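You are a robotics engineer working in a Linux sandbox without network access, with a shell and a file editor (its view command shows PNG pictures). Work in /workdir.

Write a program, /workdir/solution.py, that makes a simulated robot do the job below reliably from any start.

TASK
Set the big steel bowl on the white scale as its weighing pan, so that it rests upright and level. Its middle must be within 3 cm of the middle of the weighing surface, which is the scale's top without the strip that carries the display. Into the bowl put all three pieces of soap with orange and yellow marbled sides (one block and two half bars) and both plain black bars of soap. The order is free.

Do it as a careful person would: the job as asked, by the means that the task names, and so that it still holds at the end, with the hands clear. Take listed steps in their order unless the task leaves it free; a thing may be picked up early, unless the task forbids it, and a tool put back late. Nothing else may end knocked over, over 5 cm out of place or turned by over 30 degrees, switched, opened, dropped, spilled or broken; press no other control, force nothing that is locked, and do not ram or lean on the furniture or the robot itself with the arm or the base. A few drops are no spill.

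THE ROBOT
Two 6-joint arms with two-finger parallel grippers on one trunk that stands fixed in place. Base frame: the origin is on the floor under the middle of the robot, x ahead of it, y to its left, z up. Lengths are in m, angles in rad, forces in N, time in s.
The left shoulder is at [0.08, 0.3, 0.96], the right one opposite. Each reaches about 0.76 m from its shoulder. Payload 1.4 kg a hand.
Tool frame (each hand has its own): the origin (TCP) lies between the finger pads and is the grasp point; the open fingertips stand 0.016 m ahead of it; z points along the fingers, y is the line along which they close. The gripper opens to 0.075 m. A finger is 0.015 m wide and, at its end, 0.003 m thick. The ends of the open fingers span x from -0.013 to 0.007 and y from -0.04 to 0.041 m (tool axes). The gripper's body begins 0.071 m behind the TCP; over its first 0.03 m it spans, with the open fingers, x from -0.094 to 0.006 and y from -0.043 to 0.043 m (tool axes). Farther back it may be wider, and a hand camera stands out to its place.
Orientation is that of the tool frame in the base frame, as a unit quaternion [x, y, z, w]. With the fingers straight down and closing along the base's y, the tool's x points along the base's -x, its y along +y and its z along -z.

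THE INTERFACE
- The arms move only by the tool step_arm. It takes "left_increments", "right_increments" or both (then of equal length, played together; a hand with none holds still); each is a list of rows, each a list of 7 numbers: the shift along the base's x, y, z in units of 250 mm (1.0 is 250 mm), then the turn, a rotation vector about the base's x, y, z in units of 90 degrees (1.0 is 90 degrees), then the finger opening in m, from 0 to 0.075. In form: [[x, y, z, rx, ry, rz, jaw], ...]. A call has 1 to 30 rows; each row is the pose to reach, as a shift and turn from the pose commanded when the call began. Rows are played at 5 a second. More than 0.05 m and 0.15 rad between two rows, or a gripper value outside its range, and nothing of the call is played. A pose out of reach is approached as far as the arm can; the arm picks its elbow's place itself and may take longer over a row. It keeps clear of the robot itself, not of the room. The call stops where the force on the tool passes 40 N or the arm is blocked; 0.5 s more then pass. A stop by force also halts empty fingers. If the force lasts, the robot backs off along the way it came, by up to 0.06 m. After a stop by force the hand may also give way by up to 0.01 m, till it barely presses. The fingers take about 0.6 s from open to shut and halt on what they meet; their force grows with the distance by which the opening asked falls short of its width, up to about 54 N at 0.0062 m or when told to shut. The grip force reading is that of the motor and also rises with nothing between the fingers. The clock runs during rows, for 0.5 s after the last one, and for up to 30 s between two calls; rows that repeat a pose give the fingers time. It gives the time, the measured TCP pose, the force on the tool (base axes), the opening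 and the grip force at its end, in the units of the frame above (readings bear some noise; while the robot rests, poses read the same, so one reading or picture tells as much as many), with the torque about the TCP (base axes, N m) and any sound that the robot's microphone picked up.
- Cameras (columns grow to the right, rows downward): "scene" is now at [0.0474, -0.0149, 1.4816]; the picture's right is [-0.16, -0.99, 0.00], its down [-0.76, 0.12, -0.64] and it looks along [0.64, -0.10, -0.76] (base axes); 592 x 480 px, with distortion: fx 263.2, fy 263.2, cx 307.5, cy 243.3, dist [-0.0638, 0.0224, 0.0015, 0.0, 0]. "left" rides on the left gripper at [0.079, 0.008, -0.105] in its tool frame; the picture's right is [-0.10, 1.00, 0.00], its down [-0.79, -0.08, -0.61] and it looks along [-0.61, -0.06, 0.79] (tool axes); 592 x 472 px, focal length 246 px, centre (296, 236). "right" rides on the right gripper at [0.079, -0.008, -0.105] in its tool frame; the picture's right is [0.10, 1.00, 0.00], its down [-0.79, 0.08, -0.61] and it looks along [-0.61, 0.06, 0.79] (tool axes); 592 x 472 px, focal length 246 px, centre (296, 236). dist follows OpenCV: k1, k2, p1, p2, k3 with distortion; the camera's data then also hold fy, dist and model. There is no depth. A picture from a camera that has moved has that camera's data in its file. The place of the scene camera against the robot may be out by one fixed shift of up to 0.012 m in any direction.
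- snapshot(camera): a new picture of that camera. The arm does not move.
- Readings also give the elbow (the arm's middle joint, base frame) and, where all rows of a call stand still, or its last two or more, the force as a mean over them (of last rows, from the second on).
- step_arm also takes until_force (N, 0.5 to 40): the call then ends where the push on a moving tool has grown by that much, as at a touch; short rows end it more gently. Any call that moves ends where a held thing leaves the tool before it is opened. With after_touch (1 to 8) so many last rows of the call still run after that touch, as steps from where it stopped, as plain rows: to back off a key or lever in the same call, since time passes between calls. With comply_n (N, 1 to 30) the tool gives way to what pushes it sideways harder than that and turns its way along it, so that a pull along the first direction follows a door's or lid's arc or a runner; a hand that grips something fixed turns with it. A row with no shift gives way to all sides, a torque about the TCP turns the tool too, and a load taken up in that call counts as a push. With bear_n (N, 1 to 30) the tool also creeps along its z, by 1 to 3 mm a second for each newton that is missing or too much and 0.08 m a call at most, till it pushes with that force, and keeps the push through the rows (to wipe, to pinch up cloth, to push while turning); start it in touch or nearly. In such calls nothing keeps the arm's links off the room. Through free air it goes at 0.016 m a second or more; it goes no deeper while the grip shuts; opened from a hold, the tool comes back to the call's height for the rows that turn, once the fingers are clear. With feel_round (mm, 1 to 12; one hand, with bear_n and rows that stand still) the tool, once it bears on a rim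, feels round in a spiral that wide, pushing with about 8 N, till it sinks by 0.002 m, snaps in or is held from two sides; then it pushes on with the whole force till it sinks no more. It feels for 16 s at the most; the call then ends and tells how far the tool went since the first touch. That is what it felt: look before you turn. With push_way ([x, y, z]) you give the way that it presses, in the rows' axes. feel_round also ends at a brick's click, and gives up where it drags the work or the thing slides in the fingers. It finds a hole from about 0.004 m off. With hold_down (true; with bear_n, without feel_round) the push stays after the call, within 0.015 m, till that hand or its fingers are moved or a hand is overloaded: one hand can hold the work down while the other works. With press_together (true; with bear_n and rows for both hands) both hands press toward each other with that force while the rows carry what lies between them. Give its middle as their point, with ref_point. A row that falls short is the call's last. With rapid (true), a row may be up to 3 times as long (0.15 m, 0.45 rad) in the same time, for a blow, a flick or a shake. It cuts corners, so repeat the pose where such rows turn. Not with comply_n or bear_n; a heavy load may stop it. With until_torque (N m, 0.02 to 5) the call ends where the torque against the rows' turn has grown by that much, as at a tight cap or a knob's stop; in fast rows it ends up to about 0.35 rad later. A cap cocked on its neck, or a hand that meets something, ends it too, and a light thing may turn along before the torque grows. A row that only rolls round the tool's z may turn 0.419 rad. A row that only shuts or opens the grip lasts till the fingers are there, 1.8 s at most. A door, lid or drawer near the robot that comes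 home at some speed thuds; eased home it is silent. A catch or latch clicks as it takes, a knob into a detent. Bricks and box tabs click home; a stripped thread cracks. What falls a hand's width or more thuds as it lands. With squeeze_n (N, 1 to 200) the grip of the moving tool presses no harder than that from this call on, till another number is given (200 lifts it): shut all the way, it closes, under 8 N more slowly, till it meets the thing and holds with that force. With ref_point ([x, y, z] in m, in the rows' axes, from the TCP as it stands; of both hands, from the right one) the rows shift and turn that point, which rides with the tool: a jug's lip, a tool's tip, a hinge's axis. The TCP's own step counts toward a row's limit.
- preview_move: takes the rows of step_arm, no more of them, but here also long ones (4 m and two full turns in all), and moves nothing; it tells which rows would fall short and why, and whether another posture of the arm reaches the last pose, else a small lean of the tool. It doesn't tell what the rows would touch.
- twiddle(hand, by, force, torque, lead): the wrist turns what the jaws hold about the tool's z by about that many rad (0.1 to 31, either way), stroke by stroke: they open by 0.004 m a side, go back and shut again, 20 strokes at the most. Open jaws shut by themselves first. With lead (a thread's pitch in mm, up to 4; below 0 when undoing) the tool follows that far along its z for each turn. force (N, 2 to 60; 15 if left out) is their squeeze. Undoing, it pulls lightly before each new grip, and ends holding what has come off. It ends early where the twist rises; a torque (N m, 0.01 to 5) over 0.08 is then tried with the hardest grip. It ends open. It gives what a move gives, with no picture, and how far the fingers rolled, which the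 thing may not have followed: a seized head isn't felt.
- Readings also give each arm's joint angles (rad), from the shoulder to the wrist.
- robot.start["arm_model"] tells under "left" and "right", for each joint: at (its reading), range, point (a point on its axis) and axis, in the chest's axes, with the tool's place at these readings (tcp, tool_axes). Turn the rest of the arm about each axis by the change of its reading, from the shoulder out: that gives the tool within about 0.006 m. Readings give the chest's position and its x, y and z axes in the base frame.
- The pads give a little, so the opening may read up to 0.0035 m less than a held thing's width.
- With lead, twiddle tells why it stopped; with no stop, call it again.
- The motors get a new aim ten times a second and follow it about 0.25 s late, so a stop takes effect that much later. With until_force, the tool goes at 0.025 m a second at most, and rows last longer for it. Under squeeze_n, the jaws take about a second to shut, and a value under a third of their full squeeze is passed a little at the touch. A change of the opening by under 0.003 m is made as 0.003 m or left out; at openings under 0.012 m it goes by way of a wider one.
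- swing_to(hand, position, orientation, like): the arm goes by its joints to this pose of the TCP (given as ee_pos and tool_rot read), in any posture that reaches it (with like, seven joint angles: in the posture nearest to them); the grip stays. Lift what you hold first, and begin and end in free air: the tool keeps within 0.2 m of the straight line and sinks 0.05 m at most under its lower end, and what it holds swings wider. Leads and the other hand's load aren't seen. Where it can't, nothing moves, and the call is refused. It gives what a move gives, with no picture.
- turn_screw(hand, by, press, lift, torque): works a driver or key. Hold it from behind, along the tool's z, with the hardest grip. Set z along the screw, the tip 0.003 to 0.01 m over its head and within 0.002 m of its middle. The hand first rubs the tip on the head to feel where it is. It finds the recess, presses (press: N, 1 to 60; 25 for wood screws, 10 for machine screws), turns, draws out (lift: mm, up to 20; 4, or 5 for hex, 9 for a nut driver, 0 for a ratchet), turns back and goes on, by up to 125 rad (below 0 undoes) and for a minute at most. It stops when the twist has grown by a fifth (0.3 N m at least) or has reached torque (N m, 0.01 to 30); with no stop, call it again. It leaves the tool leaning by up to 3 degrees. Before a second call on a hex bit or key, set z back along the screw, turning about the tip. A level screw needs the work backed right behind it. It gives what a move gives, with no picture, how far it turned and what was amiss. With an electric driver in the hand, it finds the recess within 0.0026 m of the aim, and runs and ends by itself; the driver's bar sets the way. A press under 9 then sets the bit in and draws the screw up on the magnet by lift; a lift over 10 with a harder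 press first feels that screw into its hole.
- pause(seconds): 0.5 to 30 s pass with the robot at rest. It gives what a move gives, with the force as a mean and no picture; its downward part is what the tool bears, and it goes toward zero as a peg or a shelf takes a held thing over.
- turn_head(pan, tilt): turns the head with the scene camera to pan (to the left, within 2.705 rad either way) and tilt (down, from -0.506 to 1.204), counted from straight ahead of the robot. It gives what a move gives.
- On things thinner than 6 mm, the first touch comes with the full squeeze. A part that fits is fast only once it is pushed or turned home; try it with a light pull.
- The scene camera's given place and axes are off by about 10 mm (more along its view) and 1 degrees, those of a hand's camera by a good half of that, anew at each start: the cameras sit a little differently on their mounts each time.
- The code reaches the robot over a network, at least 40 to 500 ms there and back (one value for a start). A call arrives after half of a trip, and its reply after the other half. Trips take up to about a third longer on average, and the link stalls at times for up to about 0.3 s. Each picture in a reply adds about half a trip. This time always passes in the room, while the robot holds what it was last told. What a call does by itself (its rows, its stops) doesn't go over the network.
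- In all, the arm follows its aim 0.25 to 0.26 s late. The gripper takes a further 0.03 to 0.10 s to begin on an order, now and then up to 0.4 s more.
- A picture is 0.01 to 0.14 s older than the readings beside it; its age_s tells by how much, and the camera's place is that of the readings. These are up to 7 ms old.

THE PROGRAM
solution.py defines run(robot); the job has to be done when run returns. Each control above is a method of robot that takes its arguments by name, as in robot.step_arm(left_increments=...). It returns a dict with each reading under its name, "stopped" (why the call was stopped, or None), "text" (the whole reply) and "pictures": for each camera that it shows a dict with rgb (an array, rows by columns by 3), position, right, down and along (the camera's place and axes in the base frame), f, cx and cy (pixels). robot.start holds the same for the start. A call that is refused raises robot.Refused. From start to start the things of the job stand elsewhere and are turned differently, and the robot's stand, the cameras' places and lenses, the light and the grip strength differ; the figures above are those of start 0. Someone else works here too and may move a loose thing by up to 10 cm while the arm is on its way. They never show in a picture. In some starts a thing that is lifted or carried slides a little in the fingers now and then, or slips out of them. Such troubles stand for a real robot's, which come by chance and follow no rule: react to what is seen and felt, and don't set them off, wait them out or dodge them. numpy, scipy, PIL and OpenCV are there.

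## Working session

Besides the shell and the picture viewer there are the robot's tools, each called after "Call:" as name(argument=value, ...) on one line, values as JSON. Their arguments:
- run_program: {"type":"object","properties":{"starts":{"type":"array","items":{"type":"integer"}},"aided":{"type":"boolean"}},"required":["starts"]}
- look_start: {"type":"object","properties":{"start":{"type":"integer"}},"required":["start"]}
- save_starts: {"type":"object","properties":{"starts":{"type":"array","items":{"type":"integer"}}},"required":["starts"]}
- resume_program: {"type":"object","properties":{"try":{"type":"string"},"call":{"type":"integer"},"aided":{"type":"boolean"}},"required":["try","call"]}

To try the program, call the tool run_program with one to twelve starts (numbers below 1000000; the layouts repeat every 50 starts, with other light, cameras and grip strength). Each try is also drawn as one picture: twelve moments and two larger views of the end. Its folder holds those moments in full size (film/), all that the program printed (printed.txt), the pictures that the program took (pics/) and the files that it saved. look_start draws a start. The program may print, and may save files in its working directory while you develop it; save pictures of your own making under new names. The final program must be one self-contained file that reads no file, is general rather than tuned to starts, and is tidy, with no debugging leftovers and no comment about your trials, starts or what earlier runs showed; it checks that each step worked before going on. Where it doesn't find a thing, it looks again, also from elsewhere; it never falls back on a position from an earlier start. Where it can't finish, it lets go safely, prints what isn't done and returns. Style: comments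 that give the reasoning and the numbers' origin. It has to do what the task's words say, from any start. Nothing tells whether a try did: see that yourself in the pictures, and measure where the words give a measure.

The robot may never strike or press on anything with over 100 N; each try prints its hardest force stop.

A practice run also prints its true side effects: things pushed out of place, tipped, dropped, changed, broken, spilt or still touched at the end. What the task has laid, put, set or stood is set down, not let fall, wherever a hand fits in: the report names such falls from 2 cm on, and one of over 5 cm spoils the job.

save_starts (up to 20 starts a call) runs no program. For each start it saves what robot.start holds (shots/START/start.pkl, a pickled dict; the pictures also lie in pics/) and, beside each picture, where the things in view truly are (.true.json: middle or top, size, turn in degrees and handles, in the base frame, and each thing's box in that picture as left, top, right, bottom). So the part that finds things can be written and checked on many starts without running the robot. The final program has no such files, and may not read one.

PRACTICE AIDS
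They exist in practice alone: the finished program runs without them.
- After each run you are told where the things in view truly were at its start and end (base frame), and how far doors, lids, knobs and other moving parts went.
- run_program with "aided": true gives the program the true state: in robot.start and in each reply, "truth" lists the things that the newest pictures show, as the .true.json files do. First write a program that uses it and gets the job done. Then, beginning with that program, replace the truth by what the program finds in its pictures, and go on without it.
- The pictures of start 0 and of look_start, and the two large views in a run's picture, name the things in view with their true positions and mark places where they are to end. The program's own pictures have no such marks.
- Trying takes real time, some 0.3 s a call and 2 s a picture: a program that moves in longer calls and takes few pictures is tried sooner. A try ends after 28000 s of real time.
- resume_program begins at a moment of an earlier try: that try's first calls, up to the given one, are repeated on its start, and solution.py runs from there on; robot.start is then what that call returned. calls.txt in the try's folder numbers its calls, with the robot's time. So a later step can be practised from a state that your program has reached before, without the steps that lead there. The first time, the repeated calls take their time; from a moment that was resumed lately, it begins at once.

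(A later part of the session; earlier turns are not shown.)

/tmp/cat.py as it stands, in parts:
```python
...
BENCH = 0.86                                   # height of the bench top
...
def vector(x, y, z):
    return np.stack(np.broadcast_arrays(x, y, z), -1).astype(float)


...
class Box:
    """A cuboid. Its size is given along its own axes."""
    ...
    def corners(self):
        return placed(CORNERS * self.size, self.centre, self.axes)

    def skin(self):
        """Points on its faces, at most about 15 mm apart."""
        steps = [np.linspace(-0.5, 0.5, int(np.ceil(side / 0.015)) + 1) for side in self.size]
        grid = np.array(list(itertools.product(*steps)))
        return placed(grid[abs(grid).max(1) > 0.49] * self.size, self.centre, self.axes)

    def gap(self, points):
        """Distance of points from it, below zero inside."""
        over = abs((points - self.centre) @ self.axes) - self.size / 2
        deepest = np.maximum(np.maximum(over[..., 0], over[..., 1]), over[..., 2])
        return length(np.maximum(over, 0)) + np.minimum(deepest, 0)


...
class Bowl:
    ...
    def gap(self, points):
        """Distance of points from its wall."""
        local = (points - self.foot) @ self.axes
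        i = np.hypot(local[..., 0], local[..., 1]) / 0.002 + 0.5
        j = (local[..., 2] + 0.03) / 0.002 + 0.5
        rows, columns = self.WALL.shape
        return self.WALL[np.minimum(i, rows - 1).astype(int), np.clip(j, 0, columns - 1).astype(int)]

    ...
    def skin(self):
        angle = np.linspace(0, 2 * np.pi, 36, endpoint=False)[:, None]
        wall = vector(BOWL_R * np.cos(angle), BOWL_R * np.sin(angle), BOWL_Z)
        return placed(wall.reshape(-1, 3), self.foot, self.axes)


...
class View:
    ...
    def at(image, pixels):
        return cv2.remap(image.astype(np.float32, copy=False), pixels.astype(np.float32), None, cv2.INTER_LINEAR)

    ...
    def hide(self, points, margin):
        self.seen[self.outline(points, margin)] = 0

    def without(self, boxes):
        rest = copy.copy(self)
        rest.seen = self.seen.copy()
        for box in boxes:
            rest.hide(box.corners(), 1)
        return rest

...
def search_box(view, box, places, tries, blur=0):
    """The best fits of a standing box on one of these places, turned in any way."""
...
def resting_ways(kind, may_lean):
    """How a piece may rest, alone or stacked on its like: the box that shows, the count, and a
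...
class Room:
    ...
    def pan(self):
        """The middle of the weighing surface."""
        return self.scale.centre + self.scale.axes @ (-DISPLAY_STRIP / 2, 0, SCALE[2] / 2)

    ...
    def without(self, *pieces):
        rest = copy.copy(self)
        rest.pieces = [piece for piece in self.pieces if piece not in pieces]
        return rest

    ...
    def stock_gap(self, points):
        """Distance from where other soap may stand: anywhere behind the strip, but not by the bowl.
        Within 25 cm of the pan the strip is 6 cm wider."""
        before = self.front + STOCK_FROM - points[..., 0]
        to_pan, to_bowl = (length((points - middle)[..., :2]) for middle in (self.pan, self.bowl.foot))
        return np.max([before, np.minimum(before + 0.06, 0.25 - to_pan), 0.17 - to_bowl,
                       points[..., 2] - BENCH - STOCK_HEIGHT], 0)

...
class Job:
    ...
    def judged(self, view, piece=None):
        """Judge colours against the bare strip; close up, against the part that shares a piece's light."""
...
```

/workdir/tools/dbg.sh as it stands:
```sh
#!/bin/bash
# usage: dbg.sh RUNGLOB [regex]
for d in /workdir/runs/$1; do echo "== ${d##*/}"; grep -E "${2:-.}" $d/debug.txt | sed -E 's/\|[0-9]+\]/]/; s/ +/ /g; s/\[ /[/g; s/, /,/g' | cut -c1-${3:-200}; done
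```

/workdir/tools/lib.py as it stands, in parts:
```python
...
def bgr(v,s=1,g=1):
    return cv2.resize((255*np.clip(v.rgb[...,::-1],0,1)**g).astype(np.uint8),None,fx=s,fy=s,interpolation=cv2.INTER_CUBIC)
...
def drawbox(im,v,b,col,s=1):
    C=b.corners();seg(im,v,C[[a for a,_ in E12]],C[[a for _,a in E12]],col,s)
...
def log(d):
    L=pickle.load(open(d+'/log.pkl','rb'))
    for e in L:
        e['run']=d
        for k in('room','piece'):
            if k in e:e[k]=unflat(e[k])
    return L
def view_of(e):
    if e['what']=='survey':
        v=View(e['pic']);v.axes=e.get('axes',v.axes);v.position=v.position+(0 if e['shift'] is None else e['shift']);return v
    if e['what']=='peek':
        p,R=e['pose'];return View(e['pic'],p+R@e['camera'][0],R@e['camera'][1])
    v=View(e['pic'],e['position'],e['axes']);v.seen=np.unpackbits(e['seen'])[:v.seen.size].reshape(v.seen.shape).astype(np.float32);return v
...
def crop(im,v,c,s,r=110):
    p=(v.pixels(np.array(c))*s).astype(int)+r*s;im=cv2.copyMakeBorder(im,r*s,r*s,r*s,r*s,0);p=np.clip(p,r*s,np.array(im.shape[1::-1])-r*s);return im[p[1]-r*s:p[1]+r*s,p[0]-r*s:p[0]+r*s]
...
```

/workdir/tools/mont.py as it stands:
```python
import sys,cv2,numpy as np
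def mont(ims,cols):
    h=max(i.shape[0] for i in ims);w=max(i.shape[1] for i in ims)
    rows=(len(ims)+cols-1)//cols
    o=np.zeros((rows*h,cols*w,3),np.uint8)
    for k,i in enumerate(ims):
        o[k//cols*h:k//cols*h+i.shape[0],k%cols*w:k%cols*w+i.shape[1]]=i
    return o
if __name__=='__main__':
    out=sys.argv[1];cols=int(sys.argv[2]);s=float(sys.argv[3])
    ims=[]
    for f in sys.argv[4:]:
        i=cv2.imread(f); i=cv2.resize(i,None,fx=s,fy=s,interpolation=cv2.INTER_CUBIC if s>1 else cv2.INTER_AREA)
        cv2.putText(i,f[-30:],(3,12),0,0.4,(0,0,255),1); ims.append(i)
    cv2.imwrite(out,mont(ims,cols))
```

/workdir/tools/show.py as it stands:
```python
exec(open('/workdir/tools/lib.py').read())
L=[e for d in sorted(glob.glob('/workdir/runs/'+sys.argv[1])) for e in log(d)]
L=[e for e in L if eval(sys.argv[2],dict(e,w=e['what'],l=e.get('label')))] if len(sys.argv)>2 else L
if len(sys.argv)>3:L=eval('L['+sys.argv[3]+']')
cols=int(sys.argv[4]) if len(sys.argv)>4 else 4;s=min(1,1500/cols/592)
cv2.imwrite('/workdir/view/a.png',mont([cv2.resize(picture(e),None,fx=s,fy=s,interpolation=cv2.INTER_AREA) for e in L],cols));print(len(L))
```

```bash
cd /workdir; tools/dbg.sh 041_start45 "." 200 | head -75; python tools/show.py 041_start45 "140<call<185" ":" 3
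```

```text
== 041_start45
[4] SURVEY pan [561 -129 878] yaw -0.3 front -113 pile 0 bowl [24 -290 -18] lack[-22,143,874]93/27 lack[-22,143,900]93/27 half[-65,290,878]70/37 ed b[-88,403,904]124/88 half[-13,462,871]32/22
[4] truth steb[584,-420,922](-6,0) kit [562,-130,878](90,None) marh[496,160,916](-90,0) marh[495,159,879](-90,0) marb[472,275,904](-167,0) tarr[540,17,900](-90,0) tarr[536,11,873](-90,0)
[4] CARRY [-110. -100.1 41.3]
[10] bowl 0.45[2 -3 -2]-1 err [-3 2 -1] [1.9 0.8 -3.2]
[14] took 16
[15] peek took ('ste',[584,-416,923],-6.0,0)
[17] move miss [3 0 4] lead [11 4 18] slack 43
[28] feel 17 lags 0 0 1 1 2 5 10 14 18 side [5 4 0]
[32] station True [-15 3 0] goal [-12 0 0] [('steel mixing b',[545,-126,941],4.0,1)]
[33] peek release ('ste',[545,-126,941],4.0,1)
[35] peek released ('ste',[545,-125,940],4.0,0)
[39] SURVEY pile 0 bowl [-17 5 0] lack[-22,142,874]90/27 lack[-22,142,900]90/27 half[-65,290,878]70/37 ed b[-88,403,904]124/88 half[-13,462,871]32/22
[39] truth steb[545,-125,940](4,0) kit [562,-130,878](90,None) marh[496,160,916](-90,0) marh[495,159,879](-90,0) marb[472,275,904](-167,0) tarr[540,17,900](-90,0) tarr[536,11,873](-90,0)
[39] GRIP marbled block rel [-1 2 30] p[472 276 934] head 118 tilt 14 bank 0 w 35 63 at [-88 403 904] 124 0.0 back [-0.07 0.13 0.989] cost 0.046
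[42] piece 0.71[0 5 -4]6 0.57[6 4 -9]7 err [-3 -4 5] [0.9 -3.4 -4.5]
[42] GRIP marbled block rel [0 0 30] p[473 274 934] head -130 tilt 14 bank -0 w 42 70 at [-88 403 904] 130 0.0 back [-0.094 -0.114 0.989] cost 0.049
[45] piece 0.82[0 3 -2]-2 err [2 -8 3] [0.3 -0.5 -4.7]
[47] piece 0.88[0 2 0]1 err [2 -9 3] [0.5 -0.1 -4.7]
[51] piece 0.89[0 0 1]-1 err [2 -9 2] [0.6 0.1 -4.6]
[54] took 43
[55] peek took ('mar',[473,274,905],-166.0,0)
[55] lift [20 -12 40] from edge 45
[57] LAY p[-51 5 65] head -39 tilt 41 bank -14 mid [-34 -13 48] back [-0.275 0.377 0.885] cost 0.059
[62] bowl 0.45[0 4 3]0 err [-2 -3 -2] [1.4 -2.9 -3.8]
[78] feel 10 lags -1 -1 0 0 -2 -2 0 -1 -2 1 4 7 10 side [7 -7 5] above plan -9 range 9
[79] peek release ('mar',[-24,-17,46],-76.0,57) believed [-27 -23 45] bowl ([545,-125,940],4.0,0)
[81] peek released ('mar',[-22,-12,31],-113.0,79)
[82] move miss [2 4 5] lead [-1 3 8] slack 17
[87] SURVEY pile 1 bowl [-17 5 0] lack[-22,142,874]89/27 lack[-22,142,900]89/27 half[-65,289,878]69/37 half[-3,453,879]89/22L
[87] GRIP marbled half bar rel [-9 -24 5] p[487 137 883] head 66 tilt 40 bank -8 w 22 50 at [-65 289 878] 69 0.0 back [-0.277 -0.344 0.897] cost 0.080
[90] piece 0.68[11 11 -1]-5 0.66[12 -5 -1]-5 err [-13 -9 -4] [1.1 1.5 -3.9]
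[90] GRIP marbled half bar rel [-11 -23 5] p[485 137 883] head 64 tilt 40 bank -6 w 22 50 at [-65 289 878] 64 0.0 back [-0.263 -0.327 0.908] cost 0.078
[92] piece 0.62[3 3 -5]-1 err [-14 -8 -2] [1. 1.4 -4. ]
[94] piece 0.63[5 1 2]-5 err [-18 -8 -4] [0.7 1.6 -3.9]
[97] piece 0.57[4 -9 -4]-9 err [-22 -1 0] [0.8 1.3 -4. ]
[102] took 22
[103] peek took ('mar',[509,152,880],-110.0,5)
[103] lift [0 0 40] from edge 48
[105] move miss [0 -1 6] lead [4 -2 15] slack 52
[105] LAY p[-57 -17 69] head -29 tilt 45 bank -20 mid [-35 -29 65] back [-0.26 0.3 0.918] cost 0.081
[108] bowl 0.39[-7 -3 3]-2 err [-2 -1 -1] [1.1 -2.8 -4. ]
[111] bowl 0.39[-1 0 0]0 err [-2 -1 -2] [1.2 -2.8 -4.1]
[128] feel 6 lags 2 1 2 0 1 2 1 1 1 1 1 4 8 side [3 -3 2] above plan -10 range 12
[129] peek release ('mar',[-34,-29,60],172.0,19) believed [-29 -36 58] bowl ([545,-126,940],4.0,0)
[131] peek released ('mar',[-30,-15,75],168.0,25)
[132] move miss [-1 1 9] lead [-2 -1 10] slack 23
[137] SURVEY pile 2 bowl [-18 5 0] lack[-22,142,874]90/27 lack[-22,142,900]90/27 half[-3,453,879]89/22L
[137] GRIP marbled half bar rel [-6 -25 11] p[552 299 890] head 83 tilt 49 bank -29 w 37 51 at [-3 453 879] 89 28.6 back [-0.484 -0.058 0.873] cost 0.162
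[138] LOOK 0.6 p[-2 8 108] head 34 tilt 25 bank 0 [-4 -97 186]
[140] LOOK -0.6 p[0 0 108] head -34 tilt 27 bank 0 [3 -97 186]
[142] STUDY 0.73 [-3 453 878] abs [559 324 878] size [89 37 22] yaw 89 tilt 25.1 shift [6 -5 -3] true [('tar soap bar',[540,17,900],-90.0,0)]
[142] GRIP marbled half bar rel [-6 -25 11] p[553 299 889] head 82 tilt 44 bank -25 w 37 51 at [-3 453 878] 89 25.1 back [-0.431 -0.103 0.896] cost 0.166
[144] piece 0.30[-2 -1 -7]-4/26 err [-8 -1 -1] [1. 1.4 -4.1]
[144] SETBACK the marbled half bar is not where it was seen ['transfer','pick','sight_piece','accept'] [[528,293,970],[252,-500,1106]]
[148] SURVEY pile 2 bowl [-18 5 0] lack[-22,142,874]90/27 lack[-22,142,900]90/27 half[-3,453,879]89/22L
[148] truth steb[544,-126,940](4,0) marh[515,-139,949](-166,23) marh[519,-155,913](154,26) marb[546,-130,901](-133,90) tarr[540,17,900](-90,0) tarr[536,11,873](-90,0)
[148] GRIP marbled half bar rel [-7 -25 11] p[552 299 890] head 83 tilt 49 bank -29 w 37 51 at [-3 453 879] 89 28.6 back [-0.485 -0.094 0.869] cost 0.161
[149] LOOK 0.6 p[-3 8 109] head 34 tilt 24 bank 0 [-5 -96 188]
[151] LOOK -0.6 p[0 0 108] head -34 tilt 26 bank 0 [3 -97 186]
[153] STUDY 0.74 [-3 453 878] abs [559 324 878] size [89 37 22] yaw 89 tilt 25.9 shift [5 -2 1] true [('tar soap bar',[540,17,900],-90.0,0)]
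[153] GRIP marbled half bar rel [-6 -25 11] p[553 299 889] head 82 tilt 46 bank -26 w 37 51 at [-3 453 878] 89 25.9 back [-0.446 -0.184 0.876] cost 0.169
[155] piece 0.30[-3 4 1]-4/26 err [-10 1 1] [1.4 1.2 -3.8]
[155] SETBACK the marbled half bar is not where it was seen ['transfer','pick','sight_piece','accept'] [[527,286,969],[252,-500,1106]]
[159] SURVEY pile 2 bowl [-17 5 0] lack[-22,142,874]90/27 lack[-22,142,900]90/27 half[-3,453,879]89/22L
[159] truth steb[544,-126,940](4,0) marh[515,-139,949](-166,23) marh[519,-155,913](154,26) marb[546,-130,901](-133,90) tarr[540,17,900](-90,0) tarr[536,11,873](-90,0)
[159] GRIP marbled half bar rel [-7 -25 11] p[552 299 890] head 83 tilt 49 bank -29 w 37 51 at [-3 453 879] 89 28.6 back [-0.486 -0.157 0.86 ] cost 0.161
[159] GRIP black bar rel [0 30 13] p[540 42 913] head -77 tilt 48 bank -0 w 58 75 at [-22 142 900] 90 0.0 back [-0.112 0.498 0.86 ] cost 0.083
[160] LOOK 1.0 p[-35 66 83] head 29 tilt 32 bank 0 [-72 -72 170]
[163] LOOK -0.2 p[-6 64 91] head -11 tilt 30 bank 0 [-57 -72 193]
[165] STUDY 0.72 [-21 145 900] abs [540 16 900] size [88 58 27] yaw 89 tilt 0.0 shift [0 3 0] true [('tar soap bar',[540,17,900],-90.0,0)]
[165] GRIP black bar rel [0 27 13] p[540 43 913] head -77 tilt 48 bank 0 w 58 75 at [-21 145 900] 89 0.0 back [-0.096 0.405 0.909] cost 0.079
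[167] piece 0.78[-3 1 1]0 err [1 -5 3] [-0.1 -3.8 -4. ]
[170] piece 0.72[-2 4 1]2 err [2 -6 2] [0.2 -3.7 -4.2]
[173] piece 0.67[-3 -4 0]0 err [4 -4 1] [0.4 -3.6 -4.4]Traceback (most recent call last):
  File "/workdir/tools/show.py", line 6, in <module>
    cv2.imwrite('/workdir/view/a.png',mont([cv2.resize(picture(e),None,fx=s,fy=s,interpolation=cv2.INTER_AREA) for e in L],cols));print(len(L))
                                                       ~~~~~~~^^^
  File "<string>", line 71, in picture
  File "<string>", line 63, in view_of
KeyError: 'pic'
```

View /workdir/view/a.png

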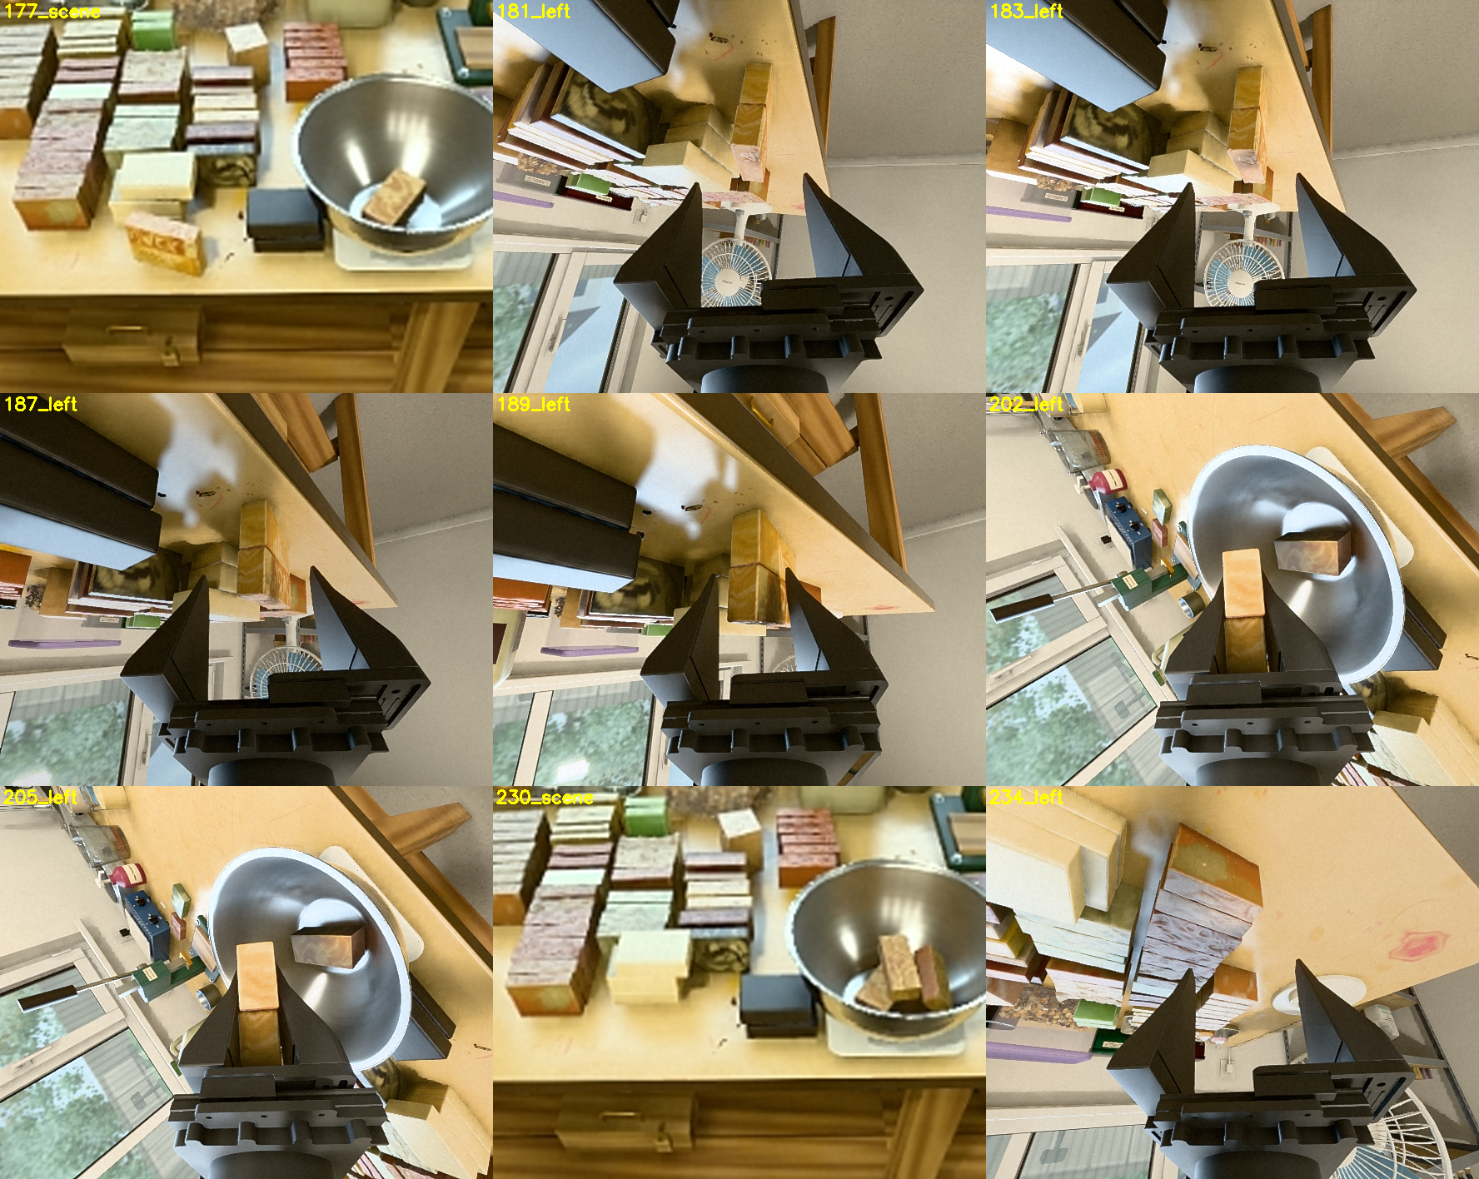

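```bash
cd /workdir; cat > tools/first.py <<'E'
# usage: first.py RUNGLOB... : scores of the stack, the single and the stock's best fit in each first survey
exec(open('/workdir/tools/lib.py').read())
from multiprocessing import Pool
def prep(d,k=0):
    S=[e for e in log(d) if e['what']=='survey' and 'label' not in e]
    e=S[k];r=e['room'];r.background=None;r.settled=[];j=object.__new__(Job);j.room=r
    v=r.view=j.judged(view_of(e));return e,r,v
def one(d):
    try:e,r,v=prep(d)
    except Exception as x:return None
    view=v.without([Box('edge',(r.front,0,BENCH),np.eye(3),(0.004,1,0))]);view.hide(r.bowl.skin(),2)
    out=[]
    for kind,at in(('marbled half bar',(-.066,.29)),('black bar',(-.024,.144))):
        x,y=np.mgrid[-.036:.05:.006,-.018:.019:.006].reshape(2,-1);pl=vector(x+at[0]+r.pan[0],y+at[1]+r.pan[1],BENCH)
        F=[(s-dis,c,b) for w,c,dis in resting_ways(kind,False) for b,s in search_box(view,w,pl,3)]
        st=max([f for f in F if f[1]==2],key=lambda f:f[0]);si=max([f for f in F if f[1]==1 and st[2].gap(f[2].centre)<.005],key=lambda f:f[0],default=(0,))
        out+=[st[0],si[0]]
    x,y=np.mgrid[-.04:.05:.006,.39:.5:.006].reshape(2,-1);pl=vector(x+r.pan[0],y+r.pan[1],BENCH)
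    F=[(s-dis,b) for k in('marbled half bar','marbled block') for w,c,dis in resting_ways(k,False) for b,s in search_box(view,w,pl,3) if r.stock_gap(b.corners()).min()<-.01]
    out.append(max([f[0] for f in F],default=0))
    return d[-12:],out
if __name__=='__main__':
    cv2.setNumThreads(1)
    with Pool(2) as p:R=[x for x in p.map(one,[d for g in sys.argv[1:] for d in sorted(glob.glob('/workdir/runs/'+g))],1) if x]
    A=np.array([r[1] for r in R]);print(len(R))
    for n,c in(('half stack',A[:,0]),('half stack-single',A[:,0]-A[:,1]),('black stack',A[:,2]),('black stack-single',A[:,2]-A[:,3]),('clay',A[:,4])):print(n,np.percentile(c,[0,2,10,50,90,100]))
    for r in sorted(R,key=lambda r:min(r[1][0]-r[1][1],r[1][2]-r[1][3]))[:12]:print(r[0],np.array(r[1]))
E
time timeout 570 python tools/first.py '041_*' '03[0-9]_*' '029_*'
python - <<'E'
exec(open('/workdir/tools/first.py').read().split("if __name__")[0])
e,r,v=prep('/workdir/runs/041_start45')
im=bgr(v,6);a=crop(im,v,r.pan+[-.05,.33,0],6,50).copy()
for b in r.pieces:drawbox(im,v,b,(255,0,0),6)
b=crop(im,v,r.pan+[-.05,.33,0],6,50)
m=np.dstack([v.colours[k] for k in('swirled','marbled','crust')]);m=cv2.resize((m*255).astype(np.uint8),None,fx=6,fy=6,interpolation=cv2.INTER_NEAREST)
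cv2.imwrite('view/a.png',np.hstack([a,b,crop(m,v,r.pan+[-.05,.33,0],6,50)]))
E
```

```text
74
half stack [0.151 0.176 0.819 0.901 0.96  0.996]
half stack-single [-0.064 -0.028  0.068  0.142  0.177  0.208]
black stack [0.328 0.645 0.915 0.973 1.027 1.043]
black stack-single [-0.236 -0.139  0.191  0.241  0.288  0.31 ]
clay [0.109 0.422 0.51  0.569 0.673 0.802]
037_start110 [0.181 0.245 0.652 0.888 0.64 ]
034_start100 [0.172 0.204 0.638 0.861 0.604]
033_start100 [0.151 0.113 0.328 0.369 0.109]
/041_start45 [0.828 0.852 1.038 0.799 0.494]
035_start101 [0.861 0.815 1.036 0.764 0.681]
/030_start70 [0.904 0.858 0.972 0.761 0.523]
036_start107 [0.642 0.58  0.923 0.699 0.67 ]
/029_start60 [0.847 0.781 1.023 0.724 0.569]
038_start119 [0.754 0.681 0.937 0.655 0.538]
038_start120 [0.838 0.764 0.999 0.769 0.535]
/030_start71 [0.936 0.844 1.035 0.746 0.615]
038_start115 [0.865 0.769 0.934 0.696 0.412]
real	0m46.503s
user	1m23.947s
sys	0m2.384s
```

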